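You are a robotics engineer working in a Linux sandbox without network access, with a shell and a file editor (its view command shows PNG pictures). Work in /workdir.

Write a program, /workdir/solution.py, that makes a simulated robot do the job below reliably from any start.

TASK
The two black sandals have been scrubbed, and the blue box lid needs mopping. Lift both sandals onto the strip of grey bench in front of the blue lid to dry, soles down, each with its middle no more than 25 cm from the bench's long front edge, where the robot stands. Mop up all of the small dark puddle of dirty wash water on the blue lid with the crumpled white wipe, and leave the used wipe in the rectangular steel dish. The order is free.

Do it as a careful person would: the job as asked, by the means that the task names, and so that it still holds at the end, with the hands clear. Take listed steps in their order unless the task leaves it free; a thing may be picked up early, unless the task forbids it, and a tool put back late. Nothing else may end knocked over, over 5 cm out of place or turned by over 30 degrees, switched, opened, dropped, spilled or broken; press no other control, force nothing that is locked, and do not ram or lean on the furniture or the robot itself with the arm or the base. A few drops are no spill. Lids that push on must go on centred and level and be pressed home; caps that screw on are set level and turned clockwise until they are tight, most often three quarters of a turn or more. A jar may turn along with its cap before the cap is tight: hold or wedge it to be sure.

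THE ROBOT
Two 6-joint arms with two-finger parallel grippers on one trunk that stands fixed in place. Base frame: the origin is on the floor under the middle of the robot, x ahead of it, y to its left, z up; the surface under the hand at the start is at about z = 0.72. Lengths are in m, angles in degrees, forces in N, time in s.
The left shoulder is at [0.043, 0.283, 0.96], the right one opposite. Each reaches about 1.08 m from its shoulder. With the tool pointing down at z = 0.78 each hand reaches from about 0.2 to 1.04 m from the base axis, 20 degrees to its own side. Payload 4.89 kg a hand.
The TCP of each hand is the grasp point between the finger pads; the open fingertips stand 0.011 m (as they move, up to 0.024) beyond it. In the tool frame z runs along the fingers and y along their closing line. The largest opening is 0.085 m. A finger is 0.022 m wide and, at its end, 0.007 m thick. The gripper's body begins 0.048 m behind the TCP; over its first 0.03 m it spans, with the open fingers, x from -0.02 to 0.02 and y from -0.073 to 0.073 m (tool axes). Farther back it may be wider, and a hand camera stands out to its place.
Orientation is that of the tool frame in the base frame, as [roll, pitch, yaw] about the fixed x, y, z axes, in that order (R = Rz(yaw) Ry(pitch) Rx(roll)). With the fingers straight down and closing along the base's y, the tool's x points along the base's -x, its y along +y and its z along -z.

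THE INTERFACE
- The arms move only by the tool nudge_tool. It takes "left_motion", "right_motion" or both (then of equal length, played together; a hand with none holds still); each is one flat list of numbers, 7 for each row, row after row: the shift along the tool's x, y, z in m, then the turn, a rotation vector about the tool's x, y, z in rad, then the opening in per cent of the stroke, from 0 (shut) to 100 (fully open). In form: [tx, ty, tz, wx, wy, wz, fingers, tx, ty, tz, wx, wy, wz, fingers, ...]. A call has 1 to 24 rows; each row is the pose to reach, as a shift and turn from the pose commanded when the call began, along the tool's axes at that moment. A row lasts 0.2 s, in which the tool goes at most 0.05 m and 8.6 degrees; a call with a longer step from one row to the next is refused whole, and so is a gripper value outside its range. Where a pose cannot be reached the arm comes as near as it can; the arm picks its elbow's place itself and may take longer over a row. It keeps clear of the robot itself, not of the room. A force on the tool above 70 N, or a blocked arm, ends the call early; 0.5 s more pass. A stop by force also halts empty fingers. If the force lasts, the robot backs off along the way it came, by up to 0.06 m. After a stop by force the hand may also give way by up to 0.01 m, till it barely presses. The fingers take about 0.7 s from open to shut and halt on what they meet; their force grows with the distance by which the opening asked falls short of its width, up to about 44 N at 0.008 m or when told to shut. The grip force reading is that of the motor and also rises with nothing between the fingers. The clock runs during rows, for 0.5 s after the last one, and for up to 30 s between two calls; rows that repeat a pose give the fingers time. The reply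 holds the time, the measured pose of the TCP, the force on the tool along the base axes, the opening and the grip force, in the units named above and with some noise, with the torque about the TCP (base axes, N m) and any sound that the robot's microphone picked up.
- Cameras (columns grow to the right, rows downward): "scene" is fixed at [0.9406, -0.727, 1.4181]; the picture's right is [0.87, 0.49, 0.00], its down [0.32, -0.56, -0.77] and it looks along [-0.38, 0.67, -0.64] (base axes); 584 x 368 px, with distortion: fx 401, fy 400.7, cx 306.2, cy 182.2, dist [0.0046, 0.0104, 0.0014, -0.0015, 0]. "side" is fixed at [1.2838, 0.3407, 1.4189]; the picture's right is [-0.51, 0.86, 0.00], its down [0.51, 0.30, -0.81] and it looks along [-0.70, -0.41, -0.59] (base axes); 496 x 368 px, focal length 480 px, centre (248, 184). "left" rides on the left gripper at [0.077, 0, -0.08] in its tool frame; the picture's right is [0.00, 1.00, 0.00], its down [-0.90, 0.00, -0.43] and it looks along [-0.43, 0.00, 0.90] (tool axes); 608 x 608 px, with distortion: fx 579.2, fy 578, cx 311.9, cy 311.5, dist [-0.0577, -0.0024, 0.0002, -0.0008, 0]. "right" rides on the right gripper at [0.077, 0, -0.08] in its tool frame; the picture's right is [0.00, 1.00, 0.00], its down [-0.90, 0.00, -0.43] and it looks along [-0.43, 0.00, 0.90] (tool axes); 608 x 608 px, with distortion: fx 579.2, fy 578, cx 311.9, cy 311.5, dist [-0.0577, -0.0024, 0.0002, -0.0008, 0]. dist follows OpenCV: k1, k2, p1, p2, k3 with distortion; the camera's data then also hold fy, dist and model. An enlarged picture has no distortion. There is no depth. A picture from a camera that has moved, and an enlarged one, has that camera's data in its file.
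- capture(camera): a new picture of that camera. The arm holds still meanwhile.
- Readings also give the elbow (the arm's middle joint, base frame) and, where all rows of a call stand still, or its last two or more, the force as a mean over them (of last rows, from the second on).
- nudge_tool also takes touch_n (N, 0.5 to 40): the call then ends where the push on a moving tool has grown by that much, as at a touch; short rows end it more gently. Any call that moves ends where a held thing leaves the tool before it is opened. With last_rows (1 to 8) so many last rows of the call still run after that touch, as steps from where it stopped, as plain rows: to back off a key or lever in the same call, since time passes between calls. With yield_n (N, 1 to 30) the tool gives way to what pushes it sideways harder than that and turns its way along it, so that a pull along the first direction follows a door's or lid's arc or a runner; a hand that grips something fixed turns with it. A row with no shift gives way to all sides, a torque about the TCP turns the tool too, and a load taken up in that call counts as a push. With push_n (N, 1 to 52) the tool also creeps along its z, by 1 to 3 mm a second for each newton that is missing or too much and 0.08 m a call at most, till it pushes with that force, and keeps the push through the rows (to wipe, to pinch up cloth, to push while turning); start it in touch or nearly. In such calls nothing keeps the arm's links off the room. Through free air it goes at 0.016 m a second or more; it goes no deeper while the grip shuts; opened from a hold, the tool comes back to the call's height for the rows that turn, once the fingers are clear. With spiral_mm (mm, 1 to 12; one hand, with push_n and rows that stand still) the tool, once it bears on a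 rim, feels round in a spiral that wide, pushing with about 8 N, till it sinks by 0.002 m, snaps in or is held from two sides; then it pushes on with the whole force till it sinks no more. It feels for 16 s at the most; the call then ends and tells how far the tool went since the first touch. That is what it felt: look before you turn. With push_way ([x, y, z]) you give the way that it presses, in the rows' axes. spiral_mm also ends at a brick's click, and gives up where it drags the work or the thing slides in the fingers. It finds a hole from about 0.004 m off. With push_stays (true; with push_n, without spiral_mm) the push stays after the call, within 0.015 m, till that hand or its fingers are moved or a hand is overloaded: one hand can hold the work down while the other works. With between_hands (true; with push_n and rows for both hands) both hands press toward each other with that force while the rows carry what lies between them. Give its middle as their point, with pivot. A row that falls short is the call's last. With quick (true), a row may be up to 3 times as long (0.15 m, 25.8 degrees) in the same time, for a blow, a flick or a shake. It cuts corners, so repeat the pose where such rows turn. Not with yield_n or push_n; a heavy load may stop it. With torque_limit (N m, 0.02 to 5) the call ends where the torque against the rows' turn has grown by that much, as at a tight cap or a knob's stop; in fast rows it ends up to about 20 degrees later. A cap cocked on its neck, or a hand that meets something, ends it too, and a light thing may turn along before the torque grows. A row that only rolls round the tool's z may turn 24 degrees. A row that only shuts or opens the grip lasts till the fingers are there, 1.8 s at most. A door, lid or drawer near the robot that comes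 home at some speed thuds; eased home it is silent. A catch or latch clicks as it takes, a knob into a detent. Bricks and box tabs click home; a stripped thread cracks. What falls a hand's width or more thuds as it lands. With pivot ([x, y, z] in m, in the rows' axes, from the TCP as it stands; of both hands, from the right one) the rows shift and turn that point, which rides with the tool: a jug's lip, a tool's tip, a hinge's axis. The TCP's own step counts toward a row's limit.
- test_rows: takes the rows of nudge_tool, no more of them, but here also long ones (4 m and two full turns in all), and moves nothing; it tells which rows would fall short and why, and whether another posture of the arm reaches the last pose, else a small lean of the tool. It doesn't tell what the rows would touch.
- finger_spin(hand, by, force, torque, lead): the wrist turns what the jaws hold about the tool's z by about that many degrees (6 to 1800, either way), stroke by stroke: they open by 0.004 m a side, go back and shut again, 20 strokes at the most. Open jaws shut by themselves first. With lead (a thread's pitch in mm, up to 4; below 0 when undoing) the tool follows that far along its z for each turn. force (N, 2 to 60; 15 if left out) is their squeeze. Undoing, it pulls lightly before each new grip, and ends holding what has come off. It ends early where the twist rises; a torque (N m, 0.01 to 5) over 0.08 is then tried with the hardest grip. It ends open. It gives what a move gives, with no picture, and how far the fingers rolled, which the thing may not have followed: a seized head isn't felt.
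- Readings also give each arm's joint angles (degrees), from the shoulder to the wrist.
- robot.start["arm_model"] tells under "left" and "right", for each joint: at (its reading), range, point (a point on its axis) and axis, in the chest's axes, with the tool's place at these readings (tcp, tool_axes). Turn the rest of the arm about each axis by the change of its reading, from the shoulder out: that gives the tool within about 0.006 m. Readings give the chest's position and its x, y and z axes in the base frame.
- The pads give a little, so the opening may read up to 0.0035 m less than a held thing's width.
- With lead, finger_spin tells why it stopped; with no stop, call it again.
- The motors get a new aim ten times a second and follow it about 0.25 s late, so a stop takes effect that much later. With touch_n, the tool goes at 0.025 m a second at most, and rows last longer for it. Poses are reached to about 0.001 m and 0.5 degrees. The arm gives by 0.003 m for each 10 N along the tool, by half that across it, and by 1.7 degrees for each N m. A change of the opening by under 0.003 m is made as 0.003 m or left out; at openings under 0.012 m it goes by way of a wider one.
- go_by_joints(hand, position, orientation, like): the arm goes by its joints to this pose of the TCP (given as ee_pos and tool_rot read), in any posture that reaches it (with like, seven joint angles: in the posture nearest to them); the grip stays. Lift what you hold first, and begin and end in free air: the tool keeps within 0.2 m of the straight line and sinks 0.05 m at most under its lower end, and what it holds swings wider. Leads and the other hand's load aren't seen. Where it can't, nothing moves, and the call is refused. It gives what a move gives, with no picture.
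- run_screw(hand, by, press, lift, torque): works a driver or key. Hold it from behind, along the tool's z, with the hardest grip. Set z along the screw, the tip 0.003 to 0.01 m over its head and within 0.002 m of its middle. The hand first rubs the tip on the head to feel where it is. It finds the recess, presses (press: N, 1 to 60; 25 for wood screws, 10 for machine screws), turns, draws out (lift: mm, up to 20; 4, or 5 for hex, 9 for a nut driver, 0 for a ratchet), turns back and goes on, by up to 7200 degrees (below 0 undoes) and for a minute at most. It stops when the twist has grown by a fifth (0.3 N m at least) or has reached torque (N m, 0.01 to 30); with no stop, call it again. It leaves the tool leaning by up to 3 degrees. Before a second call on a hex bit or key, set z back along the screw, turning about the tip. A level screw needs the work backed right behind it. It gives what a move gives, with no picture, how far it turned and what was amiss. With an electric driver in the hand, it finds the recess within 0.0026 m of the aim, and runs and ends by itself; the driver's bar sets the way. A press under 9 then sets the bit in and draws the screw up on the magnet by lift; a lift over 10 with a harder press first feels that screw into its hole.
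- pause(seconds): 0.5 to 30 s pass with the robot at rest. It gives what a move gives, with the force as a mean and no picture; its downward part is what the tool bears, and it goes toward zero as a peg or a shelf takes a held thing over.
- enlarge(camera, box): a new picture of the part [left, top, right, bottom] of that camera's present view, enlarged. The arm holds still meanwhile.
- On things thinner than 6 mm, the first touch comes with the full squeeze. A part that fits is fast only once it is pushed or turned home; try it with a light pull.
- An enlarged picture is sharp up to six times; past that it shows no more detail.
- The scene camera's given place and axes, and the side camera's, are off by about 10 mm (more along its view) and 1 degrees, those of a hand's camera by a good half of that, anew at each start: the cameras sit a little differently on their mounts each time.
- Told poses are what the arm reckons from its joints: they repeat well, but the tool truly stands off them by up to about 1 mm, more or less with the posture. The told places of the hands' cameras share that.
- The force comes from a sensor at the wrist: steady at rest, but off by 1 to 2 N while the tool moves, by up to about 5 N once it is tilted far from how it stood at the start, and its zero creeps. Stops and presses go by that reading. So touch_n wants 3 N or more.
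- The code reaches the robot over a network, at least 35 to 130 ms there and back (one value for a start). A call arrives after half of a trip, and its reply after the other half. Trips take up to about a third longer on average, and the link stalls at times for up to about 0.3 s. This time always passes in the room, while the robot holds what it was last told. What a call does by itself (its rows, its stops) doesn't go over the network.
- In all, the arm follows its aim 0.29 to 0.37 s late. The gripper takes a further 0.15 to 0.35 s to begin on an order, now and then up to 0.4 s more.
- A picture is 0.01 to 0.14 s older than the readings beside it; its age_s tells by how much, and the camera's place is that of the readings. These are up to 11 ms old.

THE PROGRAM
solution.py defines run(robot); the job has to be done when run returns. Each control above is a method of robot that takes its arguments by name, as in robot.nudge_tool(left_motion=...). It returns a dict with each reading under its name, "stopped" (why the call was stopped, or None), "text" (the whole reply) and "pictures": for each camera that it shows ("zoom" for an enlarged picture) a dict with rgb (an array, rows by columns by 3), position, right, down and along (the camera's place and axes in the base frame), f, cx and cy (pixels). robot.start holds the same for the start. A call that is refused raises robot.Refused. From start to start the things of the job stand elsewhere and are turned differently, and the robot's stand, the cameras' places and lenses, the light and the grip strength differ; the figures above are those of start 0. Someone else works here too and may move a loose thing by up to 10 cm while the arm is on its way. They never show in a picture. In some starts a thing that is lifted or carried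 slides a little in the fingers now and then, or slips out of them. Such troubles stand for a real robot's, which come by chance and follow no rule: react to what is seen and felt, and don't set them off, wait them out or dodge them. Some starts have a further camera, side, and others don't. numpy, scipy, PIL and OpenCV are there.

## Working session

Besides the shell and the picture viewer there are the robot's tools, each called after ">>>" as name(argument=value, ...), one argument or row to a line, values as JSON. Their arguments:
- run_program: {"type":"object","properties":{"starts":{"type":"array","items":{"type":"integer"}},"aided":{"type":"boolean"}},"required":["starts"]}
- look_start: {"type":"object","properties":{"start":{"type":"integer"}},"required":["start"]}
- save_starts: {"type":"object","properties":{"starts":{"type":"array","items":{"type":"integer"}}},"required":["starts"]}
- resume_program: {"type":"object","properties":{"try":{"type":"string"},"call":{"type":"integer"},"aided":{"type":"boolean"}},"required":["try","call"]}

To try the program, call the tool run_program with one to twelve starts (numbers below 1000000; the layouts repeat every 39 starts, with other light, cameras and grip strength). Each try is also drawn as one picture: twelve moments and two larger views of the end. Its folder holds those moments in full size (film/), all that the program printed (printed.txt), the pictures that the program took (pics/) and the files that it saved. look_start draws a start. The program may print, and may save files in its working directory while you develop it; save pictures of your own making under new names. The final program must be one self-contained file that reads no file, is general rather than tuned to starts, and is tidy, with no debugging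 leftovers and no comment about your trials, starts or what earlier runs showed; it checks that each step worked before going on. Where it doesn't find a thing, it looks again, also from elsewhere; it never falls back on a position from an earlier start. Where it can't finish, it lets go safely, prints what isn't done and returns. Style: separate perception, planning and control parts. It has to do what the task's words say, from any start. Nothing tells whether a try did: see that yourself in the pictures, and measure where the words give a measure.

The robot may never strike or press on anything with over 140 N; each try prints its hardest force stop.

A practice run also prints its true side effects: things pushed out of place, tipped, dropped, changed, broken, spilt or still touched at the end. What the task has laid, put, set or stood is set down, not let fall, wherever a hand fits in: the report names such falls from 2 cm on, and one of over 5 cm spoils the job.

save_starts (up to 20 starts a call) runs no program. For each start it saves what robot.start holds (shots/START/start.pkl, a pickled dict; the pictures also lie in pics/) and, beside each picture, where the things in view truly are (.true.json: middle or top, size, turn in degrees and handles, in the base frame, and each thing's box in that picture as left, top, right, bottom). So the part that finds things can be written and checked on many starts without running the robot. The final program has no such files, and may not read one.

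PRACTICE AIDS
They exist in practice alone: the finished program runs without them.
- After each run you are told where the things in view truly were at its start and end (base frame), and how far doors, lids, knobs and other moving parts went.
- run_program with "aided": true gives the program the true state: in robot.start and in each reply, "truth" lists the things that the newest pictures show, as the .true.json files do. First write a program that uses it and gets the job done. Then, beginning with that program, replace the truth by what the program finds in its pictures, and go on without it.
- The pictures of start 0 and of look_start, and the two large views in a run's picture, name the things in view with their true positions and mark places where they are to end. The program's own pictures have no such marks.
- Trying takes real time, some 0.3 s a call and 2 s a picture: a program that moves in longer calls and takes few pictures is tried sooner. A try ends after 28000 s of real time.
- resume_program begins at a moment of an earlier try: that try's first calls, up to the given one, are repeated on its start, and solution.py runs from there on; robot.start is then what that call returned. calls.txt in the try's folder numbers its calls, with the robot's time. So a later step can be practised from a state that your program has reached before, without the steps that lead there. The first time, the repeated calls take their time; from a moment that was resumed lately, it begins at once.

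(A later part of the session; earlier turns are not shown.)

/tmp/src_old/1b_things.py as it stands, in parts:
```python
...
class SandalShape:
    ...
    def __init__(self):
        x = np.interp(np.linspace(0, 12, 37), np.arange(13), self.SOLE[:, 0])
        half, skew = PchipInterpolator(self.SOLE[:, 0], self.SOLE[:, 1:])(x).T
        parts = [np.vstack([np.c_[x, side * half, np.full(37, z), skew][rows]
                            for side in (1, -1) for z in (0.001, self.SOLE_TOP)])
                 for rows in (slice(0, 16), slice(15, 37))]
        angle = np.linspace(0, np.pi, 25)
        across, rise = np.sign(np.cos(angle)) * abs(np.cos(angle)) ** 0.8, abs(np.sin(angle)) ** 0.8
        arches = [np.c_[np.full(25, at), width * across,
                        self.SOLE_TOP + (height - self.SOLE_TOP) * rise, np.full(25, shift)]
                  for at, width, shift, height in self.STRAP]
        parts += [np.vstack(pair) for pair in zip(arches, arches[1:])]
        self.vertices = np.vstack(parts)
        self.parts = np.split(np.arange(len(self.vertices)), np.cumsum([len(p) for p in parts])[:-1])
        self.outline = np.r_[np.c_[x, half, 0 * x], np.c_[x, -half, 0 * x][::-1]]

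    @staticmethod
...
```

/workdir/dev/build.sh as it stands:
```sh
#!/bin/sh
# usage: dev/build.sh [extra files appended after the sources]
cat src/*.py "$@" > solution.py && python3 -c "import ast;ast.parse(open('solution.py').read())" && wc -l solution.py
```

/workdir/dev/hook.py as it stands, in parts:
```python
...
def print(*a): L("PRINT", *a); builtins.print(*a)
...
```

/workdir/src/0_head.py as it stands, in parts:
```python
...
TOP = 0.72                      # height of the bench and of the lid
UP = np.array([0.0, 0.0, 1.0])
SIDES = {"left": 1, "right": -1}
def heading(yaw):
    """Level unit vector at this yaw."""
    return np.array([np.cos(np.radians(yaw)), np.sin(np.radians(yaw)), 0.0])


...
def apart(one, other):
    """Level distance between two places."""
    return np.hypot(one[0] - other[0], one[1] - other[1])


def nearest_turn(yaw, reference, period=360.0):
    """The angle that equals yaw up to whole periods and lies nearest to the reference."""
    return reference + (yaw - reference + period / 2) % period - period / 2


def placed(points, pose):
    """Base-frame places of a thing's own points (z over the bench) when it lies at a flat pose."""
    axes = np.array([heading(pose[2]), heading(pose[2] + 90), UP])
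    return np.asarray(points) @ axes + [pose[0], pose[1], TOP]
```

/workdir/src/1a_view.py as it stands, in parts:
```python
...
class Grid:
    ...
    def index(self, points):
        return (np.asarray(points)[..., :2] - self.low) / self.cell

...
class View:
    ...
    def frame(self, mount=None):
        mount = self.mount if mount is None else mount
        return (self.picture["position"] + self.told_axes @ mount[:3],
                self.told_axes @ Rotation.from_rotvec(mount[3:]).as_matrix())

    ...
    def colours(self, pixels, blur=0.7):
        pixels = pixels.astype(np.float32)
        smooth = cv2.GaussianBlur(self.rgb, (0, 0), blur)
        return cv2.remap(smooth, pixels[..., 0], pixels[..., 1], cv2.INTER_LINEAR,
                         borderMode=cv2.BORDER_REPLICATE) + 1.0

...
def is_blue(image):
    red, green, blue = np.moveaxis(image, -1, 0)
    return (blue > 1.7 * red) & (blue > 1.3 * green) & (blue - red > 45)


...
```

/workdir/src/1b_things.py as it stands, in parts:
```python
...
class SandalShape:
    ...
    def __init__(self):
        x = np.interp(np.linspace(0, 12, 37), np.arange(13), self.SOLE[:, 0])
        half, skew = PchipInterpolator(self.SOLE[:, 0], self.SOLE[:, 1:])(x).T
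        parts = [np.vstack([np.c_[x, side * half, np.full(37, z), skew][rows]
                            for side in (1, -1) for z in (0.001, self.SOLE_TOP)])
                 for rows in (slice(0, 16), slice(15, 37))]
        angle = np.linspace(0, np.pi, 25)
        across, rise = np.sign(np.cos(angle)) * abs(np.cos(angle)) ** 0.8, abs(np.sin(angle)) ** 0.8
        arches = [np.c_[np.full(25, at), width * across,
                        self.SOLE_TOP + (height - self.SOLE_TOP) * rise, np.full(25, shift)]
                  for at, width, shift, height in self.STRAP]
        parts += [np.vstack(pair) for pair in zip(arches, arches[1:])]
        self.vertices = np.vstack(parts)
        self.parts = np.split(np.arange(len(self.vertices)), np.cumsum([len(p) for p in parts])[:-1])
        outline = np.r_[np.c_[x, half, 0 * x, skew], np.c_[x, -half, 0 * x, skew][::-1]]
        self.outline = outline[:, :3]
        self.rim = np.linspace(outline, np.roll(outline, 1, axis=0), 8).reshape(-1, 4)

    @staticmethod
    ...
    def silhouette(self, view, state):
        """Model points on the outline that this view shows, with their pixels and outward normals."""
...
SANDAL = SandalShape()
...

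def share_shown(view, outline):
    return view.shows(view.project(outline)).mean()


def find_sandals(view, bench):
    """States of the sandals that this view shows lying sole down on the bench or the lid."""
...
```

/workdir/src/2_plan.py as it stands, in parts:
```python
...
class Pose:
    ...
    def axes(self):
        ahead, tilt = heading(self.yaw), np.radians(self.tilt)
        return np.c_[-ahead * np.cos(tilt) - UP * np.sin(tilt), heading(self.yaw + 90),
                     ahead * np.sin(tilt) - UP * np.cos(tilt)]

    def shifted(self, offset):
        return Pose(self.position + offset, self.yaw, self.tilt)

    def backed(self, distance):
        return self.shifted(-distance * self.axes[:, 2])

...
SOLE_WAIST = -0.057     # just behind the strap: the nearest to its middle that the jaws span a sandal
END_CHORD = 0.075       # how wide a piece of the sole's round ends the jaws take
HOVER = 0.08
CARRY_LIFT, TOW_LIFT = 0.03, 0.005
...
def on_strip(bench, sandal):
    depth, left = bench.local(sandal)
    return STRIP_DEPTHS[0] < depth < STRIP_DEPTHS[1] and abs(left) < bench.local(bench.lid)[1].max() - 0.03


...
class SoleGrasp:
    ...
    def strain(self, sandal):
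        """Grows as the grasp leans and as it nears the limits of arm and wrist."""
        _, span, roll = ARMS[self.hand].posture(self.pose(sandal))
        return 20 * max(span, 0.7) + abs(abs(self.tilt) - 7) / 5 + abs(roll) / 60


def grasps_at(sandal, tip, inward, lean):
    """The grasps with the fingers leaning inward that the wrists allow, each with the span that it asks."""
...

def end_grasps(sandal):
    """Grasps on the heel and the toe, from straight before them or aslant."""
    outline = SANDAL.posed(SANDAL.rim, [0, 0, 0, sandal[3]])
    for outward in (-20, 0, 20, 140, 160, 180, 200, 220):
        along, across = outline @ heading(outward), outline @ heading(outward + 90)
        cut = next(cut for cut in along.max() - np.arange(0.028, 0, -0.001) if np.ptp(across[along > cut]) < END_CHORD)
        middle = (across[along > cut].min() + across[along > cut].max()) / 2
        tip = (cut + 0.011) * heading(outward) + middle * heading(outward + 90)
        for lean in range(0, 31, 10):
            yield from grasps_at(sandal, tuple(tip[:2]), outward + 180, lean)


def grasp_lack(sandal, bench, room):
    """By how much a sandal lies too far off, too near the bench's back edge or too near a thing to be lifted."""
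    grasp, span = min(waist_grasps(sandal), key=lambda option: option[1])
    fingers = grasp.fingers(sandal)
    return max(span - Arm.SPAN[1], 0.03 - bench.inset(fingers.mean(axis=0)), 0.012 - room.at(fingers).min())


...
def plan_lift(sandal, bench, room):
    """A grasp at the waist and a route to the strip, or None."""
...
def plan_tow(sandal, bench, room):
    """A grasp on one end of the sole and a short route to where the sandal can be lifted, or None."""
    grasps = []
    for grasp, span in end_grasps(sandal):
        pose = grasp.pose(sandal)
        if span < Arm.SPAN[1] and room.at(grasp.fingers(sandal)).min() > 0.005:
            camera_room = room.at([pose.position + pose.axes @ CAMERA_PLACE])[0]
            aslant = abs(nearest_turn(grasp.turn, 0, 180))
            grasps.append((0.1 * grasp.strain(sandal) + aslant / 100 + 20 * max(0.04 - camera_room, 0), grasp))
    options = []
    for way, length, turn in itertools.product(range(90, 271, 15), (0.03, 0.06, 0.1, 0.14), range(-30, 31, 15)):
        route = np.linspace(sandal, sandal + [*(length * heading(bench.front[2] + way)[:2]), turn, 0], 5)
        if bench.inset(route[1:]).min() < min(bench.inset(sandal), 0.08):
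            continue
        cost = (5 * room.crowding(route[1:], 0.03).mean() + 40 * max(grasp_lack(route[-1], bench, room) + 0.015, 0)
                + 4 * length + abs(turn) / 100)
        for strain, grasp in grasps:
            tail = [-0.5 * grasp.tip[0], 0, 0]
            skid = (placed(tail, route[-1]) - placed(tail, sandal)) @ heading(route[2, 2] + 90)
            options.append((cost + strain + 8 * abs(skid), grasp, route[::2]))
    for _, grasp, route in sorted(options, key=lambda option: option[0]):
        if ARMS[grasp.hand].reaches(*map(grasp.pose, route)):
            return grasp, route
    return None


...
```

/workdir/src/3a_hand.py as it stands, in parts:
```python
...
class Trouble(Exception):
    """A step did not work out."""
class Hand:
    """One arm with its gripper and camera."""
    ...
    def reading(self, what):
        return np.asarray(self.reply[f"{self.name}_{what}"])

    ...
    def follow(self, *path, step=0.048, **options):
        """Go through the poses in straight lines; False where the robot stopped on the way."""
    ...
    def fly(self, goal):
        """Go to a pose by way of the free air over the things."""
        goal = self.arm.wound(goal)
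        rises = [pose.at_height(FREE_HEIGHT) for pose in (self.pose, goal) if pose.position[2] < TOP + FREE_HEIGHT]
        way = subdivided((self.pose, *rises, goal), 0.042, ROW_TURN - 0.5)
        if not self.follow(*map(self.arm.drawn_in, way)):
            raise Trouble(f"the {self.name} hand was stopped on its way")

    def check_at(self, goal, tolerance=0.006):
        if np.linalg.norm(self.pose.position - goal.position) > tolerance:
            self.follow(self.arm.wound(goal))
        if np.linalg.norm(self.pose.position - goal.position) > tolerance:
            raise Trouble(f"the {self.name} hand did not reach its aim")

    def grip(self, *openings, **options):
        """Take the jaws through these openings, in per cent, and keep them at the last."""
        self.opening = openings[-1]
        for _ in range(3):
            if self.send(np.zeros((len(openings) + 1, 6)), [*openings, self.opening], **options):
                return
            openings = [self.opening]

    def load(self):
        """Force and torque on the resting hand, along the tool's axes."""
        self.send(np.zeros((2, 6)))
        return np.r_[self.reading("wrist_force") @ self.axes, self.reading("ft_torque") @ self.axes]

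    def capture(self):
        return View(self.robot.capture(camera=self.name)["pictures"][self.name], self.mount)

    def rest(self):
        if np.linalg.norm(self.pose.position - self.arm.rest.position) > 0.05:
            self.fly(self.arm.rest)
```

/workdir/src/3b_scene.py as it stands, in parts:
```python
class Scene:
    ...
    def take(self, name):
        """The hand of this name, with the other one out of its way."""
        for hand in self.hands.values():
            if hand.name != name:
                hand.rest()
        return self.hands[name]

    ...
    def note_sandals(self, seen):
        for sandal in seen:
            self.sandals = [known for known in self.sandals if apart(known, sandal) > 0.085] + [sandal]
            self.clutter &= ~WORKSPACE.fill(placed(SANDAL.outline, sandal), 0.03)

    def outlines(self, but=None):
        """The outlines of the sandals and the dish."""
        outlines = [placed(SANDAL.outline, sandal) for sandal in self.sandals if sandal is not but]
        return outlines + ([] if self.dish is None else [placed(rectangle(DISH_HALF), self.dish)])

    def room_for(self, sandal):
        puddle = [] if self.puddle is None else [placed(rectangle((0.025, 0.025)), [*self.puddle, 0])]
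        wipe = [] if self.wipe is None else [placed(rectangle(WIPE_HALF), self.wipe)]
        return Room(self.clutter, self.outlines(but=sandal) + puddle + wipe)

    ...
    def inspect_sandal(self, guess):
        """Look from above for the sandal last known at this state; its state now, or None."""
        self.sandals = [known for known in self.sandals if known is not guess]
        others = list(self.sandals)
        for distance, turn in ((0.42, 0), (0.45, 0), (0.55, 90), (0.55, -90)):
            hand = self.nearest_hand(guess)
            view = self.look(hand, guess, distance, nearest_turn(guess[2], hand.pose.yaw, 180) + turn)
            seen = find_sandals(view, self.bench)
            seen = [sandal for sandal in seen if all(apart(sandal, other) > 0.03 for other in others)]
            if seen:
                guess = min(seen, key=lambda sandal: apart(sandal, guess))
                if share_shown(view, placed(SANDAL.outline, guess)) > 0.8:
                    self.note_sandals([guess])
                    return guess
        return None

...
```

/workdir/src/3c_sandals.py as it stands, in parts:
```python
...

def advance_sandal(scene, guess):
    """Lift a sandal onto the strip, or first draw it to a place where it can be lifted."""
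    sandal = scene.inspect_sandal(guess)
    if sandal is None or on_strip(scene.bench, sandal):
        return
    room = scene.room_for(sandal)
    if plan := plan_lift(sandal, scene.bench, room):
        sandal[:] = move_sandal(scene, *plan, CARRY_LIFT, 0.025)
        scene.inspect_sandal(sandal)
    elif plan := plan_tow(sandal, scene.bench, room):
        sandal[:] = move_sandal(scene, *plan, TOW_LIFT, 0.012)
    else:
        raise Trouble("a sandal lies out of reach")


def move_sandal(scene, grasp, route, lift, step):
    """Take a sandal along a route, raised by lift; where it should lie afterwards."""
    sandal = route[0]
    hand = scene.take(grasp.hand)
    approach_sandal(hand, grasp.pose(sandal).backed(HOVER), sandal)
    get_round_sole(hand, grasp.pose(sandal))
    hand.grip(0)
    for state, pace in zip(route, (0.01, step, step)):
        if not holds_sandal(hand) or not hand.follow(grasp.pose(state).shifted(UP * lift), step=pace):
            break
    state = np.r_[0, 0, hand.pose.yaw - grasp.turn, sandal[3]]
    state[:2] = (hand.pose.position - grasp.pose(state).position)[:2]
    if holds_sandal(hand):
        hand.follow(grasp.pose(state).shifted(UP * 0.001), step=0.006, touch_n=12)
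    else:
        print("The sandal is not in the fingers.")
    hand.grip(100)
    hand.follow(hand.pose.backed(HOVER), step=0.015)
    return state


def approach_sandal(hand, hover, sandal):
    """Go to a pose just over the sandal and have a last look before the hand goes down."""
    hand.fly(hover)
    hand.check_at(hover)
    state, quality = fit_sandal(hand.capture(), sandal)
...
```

```bash
cd /workdir; python3 - <<'EOF'
p='src/1b_things.py';s=open(p).read()
s=s.replace('''def share_shown(view, outline):''','''def shows_sandal_at(view, state):
    """Whether a close view is dark inside the outline of a sandal at this state, and lighter round it."""
    _, pixels, normals = SANDAL.silhouette(view, state)
    if len(pixels) < 10:
        return False
    scale = view.picture["f"] / np.linalg.norm(view.frame()[0] - [*state[:2], TOP + 0.03])
    inner, outer = view.colours(pixels + np.multiply.outer([-0.008, 0.008], normals * scale), blur=2)
    return np.mean((outer[:, 2] > 1.35 * inner[:, 2]) & ~is_blue(inner)) > 0.85


def share_shown(view, outline):''')
open(p,'w').write(s)
p='src/3c_sandals.py';s=open(p).read()
a=s.index('def advance_sandal')
s=s[:a]+'''def advance_sandal(scene, guess):
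    """Lift a sandal onto the strip, or first draw it to a place where it can be lifted."""
    sandal = scene.inspect_sandal(guess)
    if sandal is None or on_strip(scene.bench, sandal):
        return
    room = scene.room_for(sandal)
    if plan := plan_lift(sandal, scene.bench, room):
        scene.inspect_sandal(move_sandal(scene, *plan, lifted=True))
    elif plan := plan_tow(sandal, scene.bench, room):
        move_sandal(scene, *plan, lifted=False)
    else:
        raise Trouble("a sandal lies out of reach")


def move_sandal(scene, grasp, route, lifted):
    """Take a sandal along a route, or as far as the grip holds, and set it down; its state then."""
    sandal = route[0]
    hand = approach_sandal(scene, grasp, sandal)
    unloaded = get_round_sole(hand, grasp.pose(sandal))
    hand.grip(0)
    path = [grasp.pose(state).shifted(UP * (CARRY_LIFT if lifted else TOW_LIFT)) for state in route]
    if holds_sandal(hand):
        hand.follow(path[0], step=0.01)
    if not holds_sandal(hand) or lifted and toe_is_down(hand, sandal, unloaded):
        print("The sandal slid in the fingers; taking it anew.")
    elif not hand.follow(*path[1:], step=0.02, touch_n=12):
        print("The sandal caught or slipped on the way; taking it anew.")
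    state = np.r_[0, 0, hand.pose.yaw - grasp.turn, sandal[3]]
    state[:2] = (hand.pose.position - grasp.pose(state).position)[:2]
    if holds_sandal(hand):
        hand.follow(grasp.pose(state).shifted(UP * 0.001), step=0.006, touch_n=12)
    hand.grip(100)
    hand.follow(hand.pose.backed(HOVER), step=0.015)
    scene.forget_sandal(sandal)
    scene.note_sandals([state])
    return state


def approach_sandal(scene, grasp, sandal):
    """Bring the hand just over the grasp, and make sure that the sandal still lies there."""
    hover = grasp.pose(sandal).backed(HOVER)
    hand = scene.take(grasp.hand)
    hand.fly(hover)
    if not shows_sandal_at(hand.capture(), sandal):
        seen = scene.inspect_sandal(sandal)
        if seen is None or apart(seen, sandal) > 0.005:
            raise Trouble("the sandal is no longer where it was seen")
        scene.take(grasp.hand).fly(hover)
    hand.check_at(hover)
    return hand


def get_round_sole(hand, pose):
    """Lower the open jaws, which only just span the sole; the load that the empty hand reads.

    Where a finger lands on the sole, the torque tells which one, and the hand moves over to that side.
    """
    hover = pose.backed(HOVER)
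    for _ in range(4):
        if not hand.follow(pose.backed(0.018), step=0.008, touch_n=6):
            break
        unloaded = hand.load()
        hand.follow(pose, step=0.005)
        force, torque = hand.load() - unloaded
        if force[2] < 4.5 and hand.pose.position[2] < pose.position[2] + 0.0027:
            return unloaded
        pose = pose.shifted(-0.0025 * np.sign(torque @ pose.axes[:, 0]) * pose.axes[:, 1])
        hand.follow(hand.pose.backed(0.025))
    hand.follow(hover)
    raise Trouble("the fingers did not get round the sole")


def holds_sandal(hand):
    return 0.025 < hand.width < 0.08


def toe_is_down(hand, sandal, unloaded):
    """Whether the raised sandal has swung down and leans on its toe, which turns its torque round."""
    _, torque = hand.load() - unloaded
    return torque @ heading(sandal[2] + 90) < -0.05
'''
open(p,'w').write(s)
p='src/3a_hand.py';s=open(p).read()
s=s.replace('''resting hand, along the tool's axes."""''','''resting hand, along the base's axes."""''').replace('''np.r_[self.reading("wrist_force") @ self.axes, self.reading("ft_torque") @ self.axes]''','''np.array([self.reading("wrist_force"), self.reading("ft_torque")])''')
open(p,'w').write(s)
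p='src/3b_scene.py';s=open(p).read()
s=s.replace('''    def outlines(self, but=None):
        """The outlines of the sandals and the dish."""
        outlines = [placed(SANDAL.outline, sandal) for sandal in self.sandals if sandal is not but]
''','''    def forget_sandal(self, sandal):
        self.sandals = self.other_sandals(sandal)

    def other_sandals(self, sandal):
        return [known for known in self.sandals if sandal is None or apart(known, sandal) > 0.03]

    def outlines(self, but=None):
        """The outlines of the sandals and the dish."""
        outlines = [placed(SANDAL.outline, sandal) for sandal in self.other_sandals(but)]
''').replace('''        self.sandals = [known for known in self.sandals if known is not guess]
        others = list(self.sandals)
''','''        self.forget_sandal(guess)
''').replace('''            seen = find_sandals(view, self.bench)
            seen = [sandal for sandal in seen if all(apart(sandal, other) > 0.03 for other in others)]
''','''            seen = [sandal for sandal in find_sandals(view, self.bench)
                    if all(apart(sandal, other) > 0.03 for other in self.sandals)]
''')
open(p,'w').write(s)
p='src/2_plan.py';s=open(p).read()
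s=s.replace("np.arange(0.028, 0, -0.001)","np.arange(0.04, 0, -0.001)").replace("END_CHORD = 0.075","END_CHORD = 0.082").replace("aslant / 100","aslant / 40")
open(p,'w').write(s)
EOF
cat > dev/x9.py <<'EOF'


import builtins,random,os
random.seed(os.urandom(8))
_log=open('log.txt','w')
np.set_printoptions(precision=1,suppress=True,linewidth=200)
def run(robot):
    global END_CHORD
    Hs={h:Hand(robot,h) for h in SIDES};last={t['name']:t for t in robot.start['truth']};H=Hs['right'];Hs['left'].rest()
    name='black left sandal'
    def T():
        for t in H.reply['truth']:last[t['name']]=t
        return last[name]
    def S():t=T();return np.r_[t['centre'][:2],t['yaw'],-1]
    def P(*a):builtins.print(*a,file=_log,flush=True)
    def E(s):d=S()-s;return np.array([1e3*d[:2]@heading(s[2])[:2],1e3*d[:2]@heading(s[2]+90)[:2],nearest_turn(d[2],0)]).round()
    home=None
    for i in range(36):
        END_CHORD=(.075,.081,.085)[i%3];asl=(0,20,0,-20)[i//3%4];lean=random.choice([0,10,20])
        for _ in range(2):
            s=S();end=1 if abs(s[2])>90 else -1
            G=[g for g,sp in end_grasps(s) if g.hand=='right' and g.tip[0]*end>0 and sp<.806 and abs(nearest_turn(g.turn-asl*(1 if end>0 else 2)-(180 if end>0 else 0),0))<1]
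            if not G:break
            g=min(G,key=lambda g:abs(abs(g.tilt)-lean))
            if _==0 or apart(g.pose(s).backed(.06).position,H.pose.position)>.02:(H.fly if i==0 else H.follow)(g.pose(s).backed(.06))
        if not G:continue
        if home is None:home=s+[-.06,0,0,0]
        try:get_round_sole(H,g.pose(s))
        except Trouble:P('noround',END_CHORD,asl);continue
        out='chord %d asl %d lean %d tip %s in%s'%(END_CHORD*1e3,asl,g.tilt,(np.array(g.tip)*1e3).round(),E(s))
        H.grip(0);out+=' w%d/%d %s'%(H.width*1e3,H.reading('finger_force'),E(s))
        goal=home+[-.03,0,0,0];H.follow(g.pose(s).shifted(UP*.005));ok=H.follow(g.pose(goal).shifted(UP*.005),step=.02,touch_n=12);out+=' | ok%d w%d %s'%(ok,H.width*1e3,E(goal))
        H.follow(g.pose(home+[.02,0,0,0]).shifted(UP*.003),step=.02);H.grip(100);H.follow(H.pose.backed(.06));P(out)
        if T()['tilt']>20 or S()[0]>home[0]+.11:break
EOF
dev/build.sh dev/x9.py
```

```text
1477 solution.py
```

>>> run_program(
  starts=[0,22,20],
  aided=true,
)

```text
start 0: the program ran to its end; ended at 858 s after 517 calls; force stops 3, the hardest at 70 N; side effects: bowl was pushed out of place; hand brush was pushed out of place; picture: runs/030_start0/film.png
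truly, at the start (base frame, m): black right sandal middle [0.716, 0.209, 0.76], turned 136.0 degrees; bench front top [0.378, 0.12, 0.72], turned -90.0 degrees; black left sandal middle [0.901, -0.095, 0.76], turned 173.0 degrees; white wipe middle [0.759, -0.385, 0.731], its own corners [[0.755, -0.305, 0.727], [0.687, -0.45, 0.722], [0.801, -0.483, 0.72], [0.78, -0.311, 0.725]], 61% lying open; steel dish for used swabs middle [0.364, -0.24, 0.729], turned 131.0 degrees; steel pump dish middle [0.93, 0.192, 0.815], slid to -0.0 (shut 0.0, open 0.006); steel pump collar middle [0.93, 0.192, 0.768], turned -81.0 degrees; pale blue toothbrush middle [0.72, 0.4, 0.727], turned 0.0 degrees; cotton swab middle [0.868, 0.339, 0.747], turned -74.0 degrees; cotton swab middle [0.867, 0.334, 0.741], turned -66.0 degrees; cotton swab middle [0.865, 0.345, 0.743], turned -99.0 degrees; cotton swab middle [0.87, 0.344, 0.743], turned -99.0 degrees; cotton swab middle [0.871, 0.336, 0.741], turned -66.0 degrees; cotton swab middle [0.871, 0.33, 0.735], turned -51.0 degrees; cotton swab middle [0.876, 0.347, 0.746], turned -99.0 degrees; cotton swab middle [0.875, 0.34, 0.741], turned -66.0 degrees
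truly, at the end (base frame, m): black right sandal middle [0.383, 0.369, 0.76], turned 52.0 degrees; bench front top [0.378, 0.12, 0.72], turned -90.0 degrees; black left sandal middle [0.859, -0.098, 0.76], turned 172.0 degrees; white wipe middle [0.759, -0.385, 0.731], its own corners [[0.755, -0.305, 0.727], [0.687, -0.45, 0.722], [0.801, -0.483, 0.72], [0.78, -0.311, 0.725]], 61% lying open; steel dish for used swabs middle [0.364, -0.24, 0.729], turned 131.0 degrees; yellow tape roll middle [0.38, 0.65, 0.735], turned -90.0 degrees; steel pump collar middle [0.945, 0.228, 0.768], turned -110.0 degrees; steel pump dish middle [0.945, 0.228, 0.815], slid to -0.0 (shut 0.0, open 0.006); glass pump bottle middle [0.945, 0.228, 0.76], turned -110.0 degrees; white bowl middle [0.722, 0.313, 0.75], turned 170.0 degrees; cotton swab middle [0.877, 0.325, 0.729], turned -26.0 degrees; cotton swab middle [0.871, 0.33, 0.735], turned -51.0 degrees; cotton swab middle [0.867, 0.334, 0.74], turned -66.0 degrees; cotton swab middle [0.878, 0.33, 0.729], turned -26.0 degrees; cotton swab middle [0.875, 0.332, 0.734], turned -50.0 degrees; cotton swab middle [0.871, 0.336, 0.741], turned -66.0 degrees
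truly, parts that move: steel pump dish slides from 0 (shut) to 6 (open) mm: -0 at the start, -0 to -0 on the way, -0 at the end

start 22: the program ran to its end; ended at 728 s after 439 calls; force stops 0; side effects: none; picture: runs/030_start22/film.png
truly, at the start (base frame, m): black right sandal middle [0.766, 0.259, 0.76], turned 136.0 degrees; bench front top [0.428, 0.17, 0.72], turned -90.0 degrees; black left sandal middle [0.925, -0.042, 0.76], turned -170.0 degrees; white wipe middle [0.809, -0.335, 0.731], its own corners [[0.805, -0.255, 0.727], [0.737, -0.4, 0.722], [0.851, -0.433, 0.72], [0.83, -0.261, 0.725]], 61% lying open; steel dish for used swabs middle [0.515, -0.34, 0.729], turned -58.0 degrees; pale blue toothbrush middle [0.77, 0.45, 0.727], turned 0.0 degrees; cotton swab middle [0.918, 0.389, 0.747], turned -74.0 degrees; cotton swab middle [0.915, 0.395, 0.743], turned -99.0 degrees; cotton swab middle [0.917, 0.384, 0.741], turned -66.0 degrees; cotton swab middle [0.92, 0.394, 0.743], turned -99.0 degrees; cotton swab middle [0.921, 0.386, 0.741], turned -66.0 degrees; cotton swab middle [0.926, 0.397, 0.746], turned -99.0 degrees; cotton swab middle [0.917, 0.399, 0.738], turned -112.0 degrees; cotton swab middle [0.925, 0.39, 0.741], turned -66.0 degrees; cotton swab middle [0.931, 0.398, 0.746], turned -99.0 degrees; cotton swab middle [0.922, 0.399, 0.738], turned -112.0 degrees
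truly, at the end (base frame, m): black right sandal middle [0.766, 0.259, 0.76], turned 136.0 degrees; bench front top [0.428, 0.17, 0.72], turned -90.0 degrees; black left sandal middle [0.887, -0.045, 0.76], turned -171.0 degrees; white wipe middle [0.809, -0.335, 0.731], its own corners [[0.805, -0.255, 0.727], [0.737, -0.4, 0.722], [0.851, -0.433, 0.72], [0.83, -0.261, 0.725]], 61% lying open; steel dish for used swabs middle [0.515, -0.34, 0.729], turned -58.0 degrees; white bowl middle [0.978, 0.146, 0.75], turned -73.0 degrees; yellow hand brush middle [0.49, 0.55, 0.732], turned -90.0 degrees; yellow tape roll middle [0.43, 0.7, 0.735], turned -90.0 degrees; steel pump dish middle [0.98, 0.242, 0.815], slid to -0.0 (shut 0.0, open 0.006); steel pump collar middle [0.98, 0.242, 0.768], turned -81.0 degrees; glass pump bottle middle [0.98, 0.242, 0.76], turned -81.0 degrees
truly, parts that move: steel pump dish slides from 0 (shut) to 6 (open) mm: -0 at the start, -0 to -0 on the way, -0 at the end

start 20: the program ran to its end; ended at 722 s after 426 calls; force stops 0; side effects: none; picture: runs/030_start20/film.png
truly, at the start (base frame, m): black right sandal middle [0.716, 0.259, 0.76], turned 136.0 degrees; bench front top [0.378, 0.17, 0.72], turned -90.0 degrees; black left sandal middle [0.911, -0.026, 0.76], turned -4.0 degrees; white wipe middle [0.759, -0.335, 0.731], its own corners [[0.755, -0.255, 0.727], [0.687, -0.4, 0.722], [0.801, -0.433, 0.72], [0.78, -0.261, 0.725]], 61% lying open; steel dish for used swabs middle [0.624, -0.291, 0.729], turned 18.0 degrees; cream brush cup middle [0.61, -0.57, 0.768], turned -90.0 degrees; pale blue toothbrush middle [0.72, 0.45, 0.727], turned 0.0 degrees; steel pump dish middle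 [0.93, 0.242, 0.815], slid to -0.0 (shut 0.0, open 0.006); steel pump collar middle [0.93, 0.242, 0.768], turned -81.0 degrees; cotton swab middle [0.868, 0.389, 0.747], turned -74.0 degrees; cotton swab middle [0.867, 0.384, 0.741], turned -66.0 degrees; cotton swab middle [0.865, 0.395, 0.743], turned -99.0 degrees; cotton swab middle [0.87, 0.394, 0.743], turned -99.0 degrees; cotton swab middle [0.871, 0.386, 0.741], turned -66.0 degrees; cotton swab middle [0.871, 0.38, 0.735], turned -51.0 degrees; cotton swab middle [0.876, 0.397, 0.746], turned -99.0 degrees
truly, at the end (base frame, m): black right sandal middle [0.716, 0.259, 0.76], turned 136.0 degrees; bench front top [0.378, 0.17, 0.72], turned -90.0 degrees; black left sandal middle [0.868, -0.025, 0.76], turned -3.0 degrees; white wipe middle [0.759, -0.335, 0.731], its own corners [[0.755, -0.255, 0.727], [0.687, -0.4, 0.722], [0.801, -0.433, 0.72], [0.78, -0.261, 0.725]], 61% lying open; steel dish for used swabs middle [0.624, -0.291, 0.729], turned 18.0 degrees; white bowl middle [0.918, 0.13, 0.75], turned -90.0 degrees; steel pump collar middle [0.93, 0.242, 0.768], turned -81.0 degrees; steel pump dish middle [0.93, 0.242, 0.815], slid to -0.0 (shut 0.0, open 0.006); glass pump bottle middle [0.93, 0.242, 0.76], turned -81.0 degrees; yellow hand brush middle [0.44, 0.55, 0.732], turned -90.0 degrees; yellow tape roll middle [0.38, 0.7, 0.735], turned -90.0 degrees; cotton swab middle [0.877, 0.375, 0.729], turned -26.0 degrees; cotton swab middle [0.871, 0.38, 0.735], turned -51.0 degrees; cotton swab middle [0.867, 0.384, 0.741], turned -66.0 degrees; cotton swab middle [0.878, 0.38, 0.729], turned -26.0 degrees; cotton swab middle [0.875, 0.382, 0.734], turned -50.0 degrees
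truly, parts that move: steel pump dish slides from 0 (shut) to 6 (open) mm: -0 at the start, -0 to -0 on the way, -0 at the end
```

```bash
cd /workdir; for k in 0 22 20; do echo == $k; sed 's/  */ /g; s/\.//g; s/\[ /[/g;s/chord //;s/asl //;s/lean //;s/tip //' runs/030_start$k/log.txt | sort -s -k1,1 -k2,2n | awk -v k=$k 'k!=20 || NR%3==0'; done
```

```text
== 0
75 -20 0 [120 -14] in[0 0 0] w55/36 [-1 1 0] | ok1 w54 [2 0 0]
75 0 0 [123 -3] in[0 0 0] w50/35 [-4 -3 2] | ok0 w0 [-42 -7 4]
75 0 0 [123 -3] in[0 0 0] w50/42 [-3 -4 3] | ok0 w0 [20 -192 72]
75 0 20 [123 -3] in[0 0 0] w50/36 [-6 -3 2] | ok1 w48 [-7 -3 3]
75 0 0 [-119 1] in[0 0 0] w50/39 [2 1 0] | ok1 w50 [0 -1 0]
75 0 10 [123 -3] in[0 0 0] w52/39 [-4 -2 2] | ok1 w50 [-4 -3 3]
75 0 0 [-119 1] in[0 0 0] w50/36 [3 2 1] | ok0 w0 [49 -66 -27]
75 20 20 [124 11] in[0 0 0] w0/35 [-22 -3 0] | ok1 w0 [-76 -9 1]
75 20 10 [124 11] in[0 0 0] w0/35 [-20 -5 2] | ok1 w0 [-85 -10 3]
75 20 0 [124 11] in[0 0 0] w0/31 [-19 -4 0] | ok1 w0 [-76 -6 2]
81 -20 0 [115 -13] in[0 0 0] w58/36 [-1 1 0] | ok0 w56 [25 -28 -1]
81 -20 20 [115 -13] in[0 0 0] w58/36 [-2 -0 0] | ok1 w56 [-2 -0 1]
81 -20 0 [115 -13] in[0 0 0] w58/38 [-0 1 0] | ok0 w57 [311 -326 -16]
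81 0 0 [117 -2] in[0 0 0] w55/36 [-3 -0 1] | ok1 w54 [-2 -0 1]
81 0 20 [117 -2] in[0 0 0] w54/37 [-4 1 0] | ok1 w50 [225 -31 -168]
81 0 10 [117 -2] in[0 0 0] w58/39 [-5 -0 1] | ok1 w54 [-4 -0 1]
81 0 0 [117 -2] in[0 0 0] w55/37 [-4 1 0] | ok1 w54 [-4 1 0]
81 0 20 [117 -2] in[0 0 0] w55/38 [-4 1 0] | ok1 w55 [-3 4 -1]
81 20 10 [120 10] in[0 0 0] w0/27 [-22 -34 19] | ok1 w0 [-97 -44 20]
81 20 0 [120 10] in[0 0 0] w0/34 [-21 -24 13] | ok1 w0 [-106 -35 16]
81 20 20 [120 10] in[0 0 0] w0/32 [-22 -33 17] | ok0 w0 [-98 -41 19]
85 -20 20 [112 -12] in[0 0 0] w60/39 [-3 1 0] | ok1 w58 [-2 -0 1]
85 -20 20 [112 -12] in[0 0 0] w59/37 [-3 1 0] | ok1 w58 [-3 2 0]
85 -20 0 [112 -12] in[-1 2 0] w59/34 [-2 2 -1] | ok1 w58 [-1 -1 0]
85 0 10 [113 -1] in[-2 -0 0] w55/40 [-5 -1 1] | ok1 w55 [-7 0 1]
85 0 10 [-106 1] in[0 0 0] w54/40 [3 1 0] | ok0 w54 [280 -48 166]
85 0 20 [113 -1] in[0 0 0] w55/35 [-7 0 0] | ok1 w50 [-15 1 1]
85 0 20 [113 -1] in[0 0 0] w57/35 [-6 0 0] | ok1 w56 [-6 2 0]
85 0 20 [113 -1] in[-1 1 0] w57/38 [-7 4 4] | ok1 w56 [-6 8 3]
85 20 0 [117 9] in[0 0 0] w59/34 [-2 -1 1] | ok0 w39 [-18 -121 65]
85 20 20 [117 9] in[0 0 0] w61/36 [-2 -1 0] | ok0 w58 [186 11 178]
85 20 0 [117 9] in[0 0 0] w59/37 [-1 -1 0] | ok0 w58 [183 6 179]
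noround 0075 -20
noround 0075 -20
noround 0081 0
noround 0085 0
== 22
75 -20 0 [120 -14] in[0 0 0] w64/20 [-1 1 0] | ok1 w54 [-1 1 0]
75 -20 20 [120 -14] in[0 0 0] w64/17 [-1 0 0] | ok1 w55 [-2 1 0]
75 -20 20 [120 -14] in[0 0 0] w61/18 [-1 0 0] | ok1 w56 [-1 -1 1]
75 0 10 [123 -3] in[0 0 0] w56/18 [-4 -4 4] | ok1 w50 [-6 -4 4]
75 0 10 [123 -3] in[0 0 0] w56/18 [-3 -4 3] | ok1 w46 [-8 -16 11]
75 0 10 [123 -3] in[0 0 0] w55/18 [-5 -4 4] | ok1 w50 [-6 -5 4]
75 0 20 [123 -3] in[0 0 0] w58/17 [-4 -2 2] | ok1 w44 [-9 -19 12]
75 0 10 [123 -3] in[0 0 0] w55/18 [-4 -3 3] | ok1 w50 [-7 -3 2]
75 0 20 [123 -3] in[0 0 0] w58/17 [-3 -3 3] | ok1 w46 [-9 -16 11]
75 20 0 [124 11] in[0 0 0] w0/17 [-19 -2 1] | ok1 w0 [-72 7 2]
75 20 0 [124 11] in[0 0 0] w0/16 [-19 -9 6] | ok1 w0 [-77 -4 7]
75 20 20 [124 11] in[0 0 0] w41/3 [-20 -4 0] | ok1 w0 [-76 4 1]
81 -20 20 [115 -13] in[0 0 0] w66/19 [-1 0 0] | ok1 w58 [-1 -1 1]
81 -20 20 [115 -13] in[0 0 0] w66/17 [-1 0 0] | ok1 w60 [-1 0 1]
81 -20 10 [115 -13] in[0 0 0] w65/17 [-2 1 0] | ok1 w56 [-4 3 -1]
81 0 10 [117 -2] in[0 0 0] w60/19 [-3 -0 1] | ok1 w57 [-4 -0 1]
81 0 0 [117 -2] in[0 0 0] w61/17 [-2 -0 0] | ok1 w55 [-5 -3 3]
81 0 0 [117 -2] in[0 0 0] w60/20 [-2 -0 1] | ok1 w56 [-2 -2 2]
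81 0 20 [117 -2] in[0 0 0] w59/16 [-4 -0 1] | ok1 w55 [-8 -4 3]
81 0 0 [117 -2] in[0 0 0] w60/19 [-2 -1 0] | ok1 w56 [-2 0 1]
81 0 0 [117 -2] in[0 0 0] w59/19 [-2 -0 1] | ok1 w54 [-6 -5 5]
81 20 0 [120 10] in[0 0 0] w0/12 [-23 -19 11] | ok1 w0 [-95 -13 13]
81 20 0 [120 10] in[0 0 0] w0/18 [-22 -20 12] | ok1 w0 [-97 -27 18]
81 20 20 [120 10] in[0 0 0] w0/15 [-26 -18 10] | ok1 w0 [-102 -14 11]
85 -20 10 [112 -12] in[-1 0 0] w65/17 [-2 0 0] | ok1 w61 [-2 0 1]
85 -20 10 [112 -12] in[0 0 0] w68/19 [-2 1 0] | ok1 w60 [-3 2 -1]
85 -20 0 [112 -12] in[-1 0 -1] w67/17 [-2 0 -1] | ok1 w60 [-1 2 -1]
85 0 20 [113 -1] in[-1 0 0] w62/17 [-4 1 1] | ok1 w59 [-6 1 0]
85 0 0 [113 -1] in[-1 0 0] w63/18 [-4 -3 -3] | ok1 w59 [-4 -7 -2]
85 0 0 [113 -1] in[-1 -1 0] w62/18 [-3 -1 0] | ok1 w58 [-5 -0 0]
85 0 10 [113 -1] in[-1 -2 0] w62/19 [-4 -2 1] | ok1 w58 [-5 2 1]
85 0 10 [113 -1] in[-1 0 0] w36/14 [-3 -3 2] | ok0 w18 [-59 0 7]
85 20 10 [117 9] in[0 0 0] w58/19 [-8 -11 7] | ok0 w11 [-25 -30 17]
85 20 20 [117 9] in[0 0 0] w58/18 [-8 -8 5] | ok0 w0 [-51 -36 19]
85 20 20 [117 9] in[0 0 0] w0/18 [-29 -21 11] | ok1 w0 [-127 -41 22]
noround 0085 0
== 20
75 -20 0 [-115 20] in[0 0 0] w59/28 [0 0 0] | ok1 w55 [-0 4 1]
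75 0 10 [-119 1] in[0 0 0] w52/29 [2 1 0] | ok1 w51 [1 1 1]
75 0 0 [-119 1] in[0 0 0] w51/28 [1 1 0] | ok1 w50 [1 1 0]
75 20 20 [-115 -18] in[0 0 0] w61/28 [-1 -1 -1] | ok1 w57 [-2 -4 -2]
81 -20 0 [-112 18] in[0 0 0] w64/27 [1 0 0] | ok1 w59 [-0 3 1]
81 0 10 [-106 1] in[0 0 0] w56/30 [3 1 0] | ok1 w55 [4 0 0]
81 0 0 [-106 1] in[0 0 0] w55/31 [2 0 0] | ok1 w55 [1 0 0]
81 20 20 [-112 -16] in[0 0 0] w64/27 [0 -1 -1] | ok1 w59 [0 -5 -3]
85 -20 20 [-108 17] in[0 0 0] w71/28 [1 0 0] | ok1 w62 [2 4 2]
85 0 20 [-106 1] in[0 0 0] w56/29 [3 1 0] | ok1 w56 [3 0 0]
85 0 20 [-106 1] in[0 0 0] w56/30 [2 1 1] | ok1 w56 [5 2 1]
noround 0085 20
```

```bash
cd /workdir; python3 - <<'EOF'
p='src/1b_things.py';s=open(p).read()
s=s.replace('''        outline = np.r_[np.c_[x, half, 0 * x, skew], np.c_[x, -half, 0 * x, skew][::-1]]
        self.outline = outline[:, :3]
        self.rim = np.linspace(outline, np.roll(outline, 1, axis=0), 8).reshape(-1, 4)
''','''        self.outline = np.r_[np.c_[x, half, 0 * x], np.c_[x, -half, 0 * x][::-1]]
''')
open(p,'w').write(s)
p='src/2_plan.py';s=open(p).read()
a=s.index('def end_grasps');b=s.index('def grasp_lack')
s=s[:a]+'''def end_grasps(sandal):
    mirror = np.copysign(1, sandal[3])
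    for (x, y, inward), lean in itertools.product(SOLE_ENDS, range(0, 31, 10)):
        yield from grasps_at(sandal, (x, mirror * y), mirror * inward, lean)


'''+s[b:]
s=s.replace('''END_CHORD = 0.082       # how wide a piece of the sole's round ends the jaws take
''','''SOLE_ENDS = (           # fingertips' place and the way inward, on a right sandal: big toe, then heel
    (0.117, 0.0135, 200), (-0.112, -0.001, 0), (-0.113, 0.017, -40), (-0.113, -0.019, 40))
''')
s=s.replace('''            aslant = abs(nearest_turn(grasp.turn, 0, 180))
            grasps.append((0.1 * grasp.strain(sandal) + aslant / 40 + 20 * max(0.04 - camera_room, 0), grasp))
''','''            grasps.append((0.1 * grasp.strain(sandal) + 20 * max(0.04 - camera_room, 0), grasp))
''')
open(p,'w').write(s)
EOF
python3 dev/p2.py | grep tow | sed 's/LIFT([^)]*) \[[^]]*\]//; s/  */ /g'; python3 dev/p3.py | grep -i tow| sed 's/  */ /g'
```

```text
0 tow(r [117. -14.] T-200 t0 d[-6. 0. 0.] 1s) LIFT(r -180 l0) [ 0.41 0.05 180. ]
1 tow(r [117. -14.] T160 t10 d[-7. -7. 0.] 1s) LIFT(r 180 l-5) [ 0.41 0.1 -180. ]
2 tow(l [117. -14.] T160 t10 d[-14. 0. -15.] 1s) LIFT(l 180 l0) [ 0.46 0.21 -180. ]
3 tow(l [117. -14.] T-200 t10 d[-14. 0. 15.] 1s) LIFT(r -180 l-5) [ 0.46 0.15 180. ]
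4 tow(r [117. -14.] T160 t10 d[-10. -3. 0.] 1s) LIFT(r 180 l-5) [ 0.41 0.1 -180. ]
6 tow(r [117. -14.] T-20 t-10 d[-6. -2. 0.] 1s) LIFT(r -180 l0) [ 0.41 0.1 180. ]
10 tow(l [117. -14.] T160 t10 d[-14. 0. 0.] 1s) LIFT(l 180 l0) [ 0.46 0.21 -180. ]
11 tow(l [117. -14.] T-200 t10 d[-10. 0. 0.] 1s) LIFT(r -180 l-5) [ 0.41 0.1 180. ]
13 tow(r [117. -14.] T160 t10 d[-3. -2. 0.] 1s) LIFT(r 180 l-5) [ 0.41 0.05 -180. ]
14 tow(l [117. -14.] T-200 t10 d[-10. 3. 0.] 1s) LIFT(r -180 l-5) [ 0.41 0.1 180. ]
15 tow(l [117. -14.] T-20 t-10 d[ -3. 1. -15.] 1s) LIFT(r -180 l-5) [ 0.41 0.1 180. ]
16 tow(r [117. -14.] T-20 t-10 d[-14. 0. 15.] 1s) LIFT(l -180 l-5) [ 0.41 0.21 180. ]
17 tow(r [-113. 19.] T-40 t10 d[ -3. 1. -15.] 1s) LIFT(r -180 l-5) [ 0.41 0.15 180. ]
18 tow(l [117. -14.] T-200 t10 d[-6. -2. 0.] 1s) LIFT(r -180 l-5) [ 0.41 0.1 180. ]
19 tow(r [117. -14.] T-20 t-10 d[-10. 0. 15.] 1s) LIFT(r -180 l0) [ 0.41 0.1 180. ]
22 tow(r [117. -14.] T160 t10 d[-14. -4. 0.] 1s) LIFT(r 180 l-5) [ 0.46 0.1 -180. ]
24 tow(r [117. -14.] T160 t10 d[-6. -2. 0.] 1s) LIFT(r 180 l0) [ 0.41 0.05 -180. ]
100 [ 1. -0.03 -76.01] tow(l [-112. 1.] T180 t-30 d[-3. -1. 30.] 1s) LIFT(l 0 l15)
101 [ 1. -0.08 102.53] tow(r [-113. 19.] T-40 t30 d[ -3. -1. -30.] 1s) LIFT(r 0 l15)
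102 [ 0.93 -0.03 116.58] tow(r [-113. 19.] T-40 t20 d[ -3. 0. -30.] 1s) LIFT(r 0 l5)
103 [ 1. 0.02 -142.72] tow(r [117. -14.] T159 t10 d[-14. 0. -15.] 1s) tow(r [117. -14.] T159 t10 d[-6. -2. 0.] 1s) LIFT(l 180 l-5)
104 [ 1. -0.01 -102.21] tow(l [-113. -17.] T220 t-30 d[-9. -5. 30.] 1s) LIFT(l 0 l10)
105 [ 0.98 0.05 -145.18] tow(r [117. -14.] T160 t10 d[-14. -4. -15.] 1s) tow(r [117. -14.] T160 t10 d[-3. 1. 0.] 1s) LIFT(l 180 l0)
106 [ 1.01 -0.14 -135.8 ] tow(r [117. -14.] T-20 t-10 d[ -4. -14. 30.] 1s) tow(r [117. -14.] T160 t10 d[ -4. -14. 0.] 1s) LIFT(r 180 l-5)
108 [ 1. -0.02 -137.55] tow(r [117. -14.] T160 t10 d[-14. 0. 30.] 1s) LIFT(l 180 l-5)
109 [ 0.95 -0.03 -109.98] tow(r [117. -14.] T-20 t-10 d[-3. -1. 30.] 1s) LIFT(l 0 l15)
110 [ 1. -0.05 76.51] tow(r [-113. 19.] T-220 t-10 d[ -2. -2. -15.] 1s) LIFT(r 0 l15)
113 [ 0.97 -0.06 179.59] tow(l [117. -14.] T-200 t10 d[-14. -4. 0.] 1s) LIFT(r -180 l0)
116 [ 0.94 0.03 164.58] tow(r [117. -14.] T-20 t-10 d[-14. 0. 15.] 1s) LIFT(l -180 l0)
118 [ 0.94 -0.04 -166.8 ] tow(r [117. -14.] T159 t10 d[-14. -4. 0.] 1s) LIFT(r 180 l-5)
119 [ 1.01 -0. 114.85] NOTOW
120 [ 1. -0.14 -89.61] tow(r [117. -14.] T160 t20 d[-7. 12. 15.] 1s) LIFT(l 0 l10)
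121 [ 0.98 -0.09 116.73] tow(l [117. -14.] T-20 t-30 d[-10. 3. 0.] 1s) LIFT(r -180 l-5)
122 [ 0.99 -0.11 -44.07] tow(r [-113. -17.] T40 t10 d[-4. 4. 0.] 1s) LIFT(l 0 l15)
123 [ 0.98 -0.14 -100.67] tow(r [117. -14.] T160 t10 d[-7. 12. 15.] 1s) LIFT(l 0 l10)
124 [ 0.99 0.01 168.89] tow(l [117. -14.] T-200 t10 d[-14. -4. -30.] 1s) tow(l [117. -14.] T-20 t-10 d[-3. 0. 0.] 1s) LIFT(r -180 l-5)
125 [ 1. -0.05 -39.54] tow(l [-113. -17.] T40 t10 d[-2. 2. 0.] 2s) LIFT(l 0 l15)
126 [ 0.92 0.04 -156.19] tow(r [117. -14.] T160 t10 d[-12. -7. 0.] 2s) LIFT(r 180 l0)
127 [ 0.93 -0.11 -72.24] tow(l [-113. -17.] T40 t10 d[-1. 3. 0.] 2s) LIFT(l 0 l15)
129 [ 0.95 -0.1 143.33] tow(l [117. -14.] T-200 t10 d[-12. 7. 0.] 1s) LIFT(r -180 l-5)
130 [ 0.96 -0.13 -69.86] tow(r [-113. -17.] T40 t10 d[-3. 2. 15.] 1s) LIFT(r 0 l5)
133 [ 1.01 -0.05 -50.09] tow(l [-113. -17.] T40 t10 d[-3. 1. 15.] 1s) LIFT(l 0 l15)
135 [ 0.97 -0.09 144.27] tow(l [117. -14.] T-200 t10 d[-14. 4. 15.] 1s) LIFT(r -180 l0)
139 [ 0.96 -0.03 -128.94] tow(r [117. -14.] T160 t10 d[-14. -4. -30.] 1s) LIFT(r 180 l0)
```

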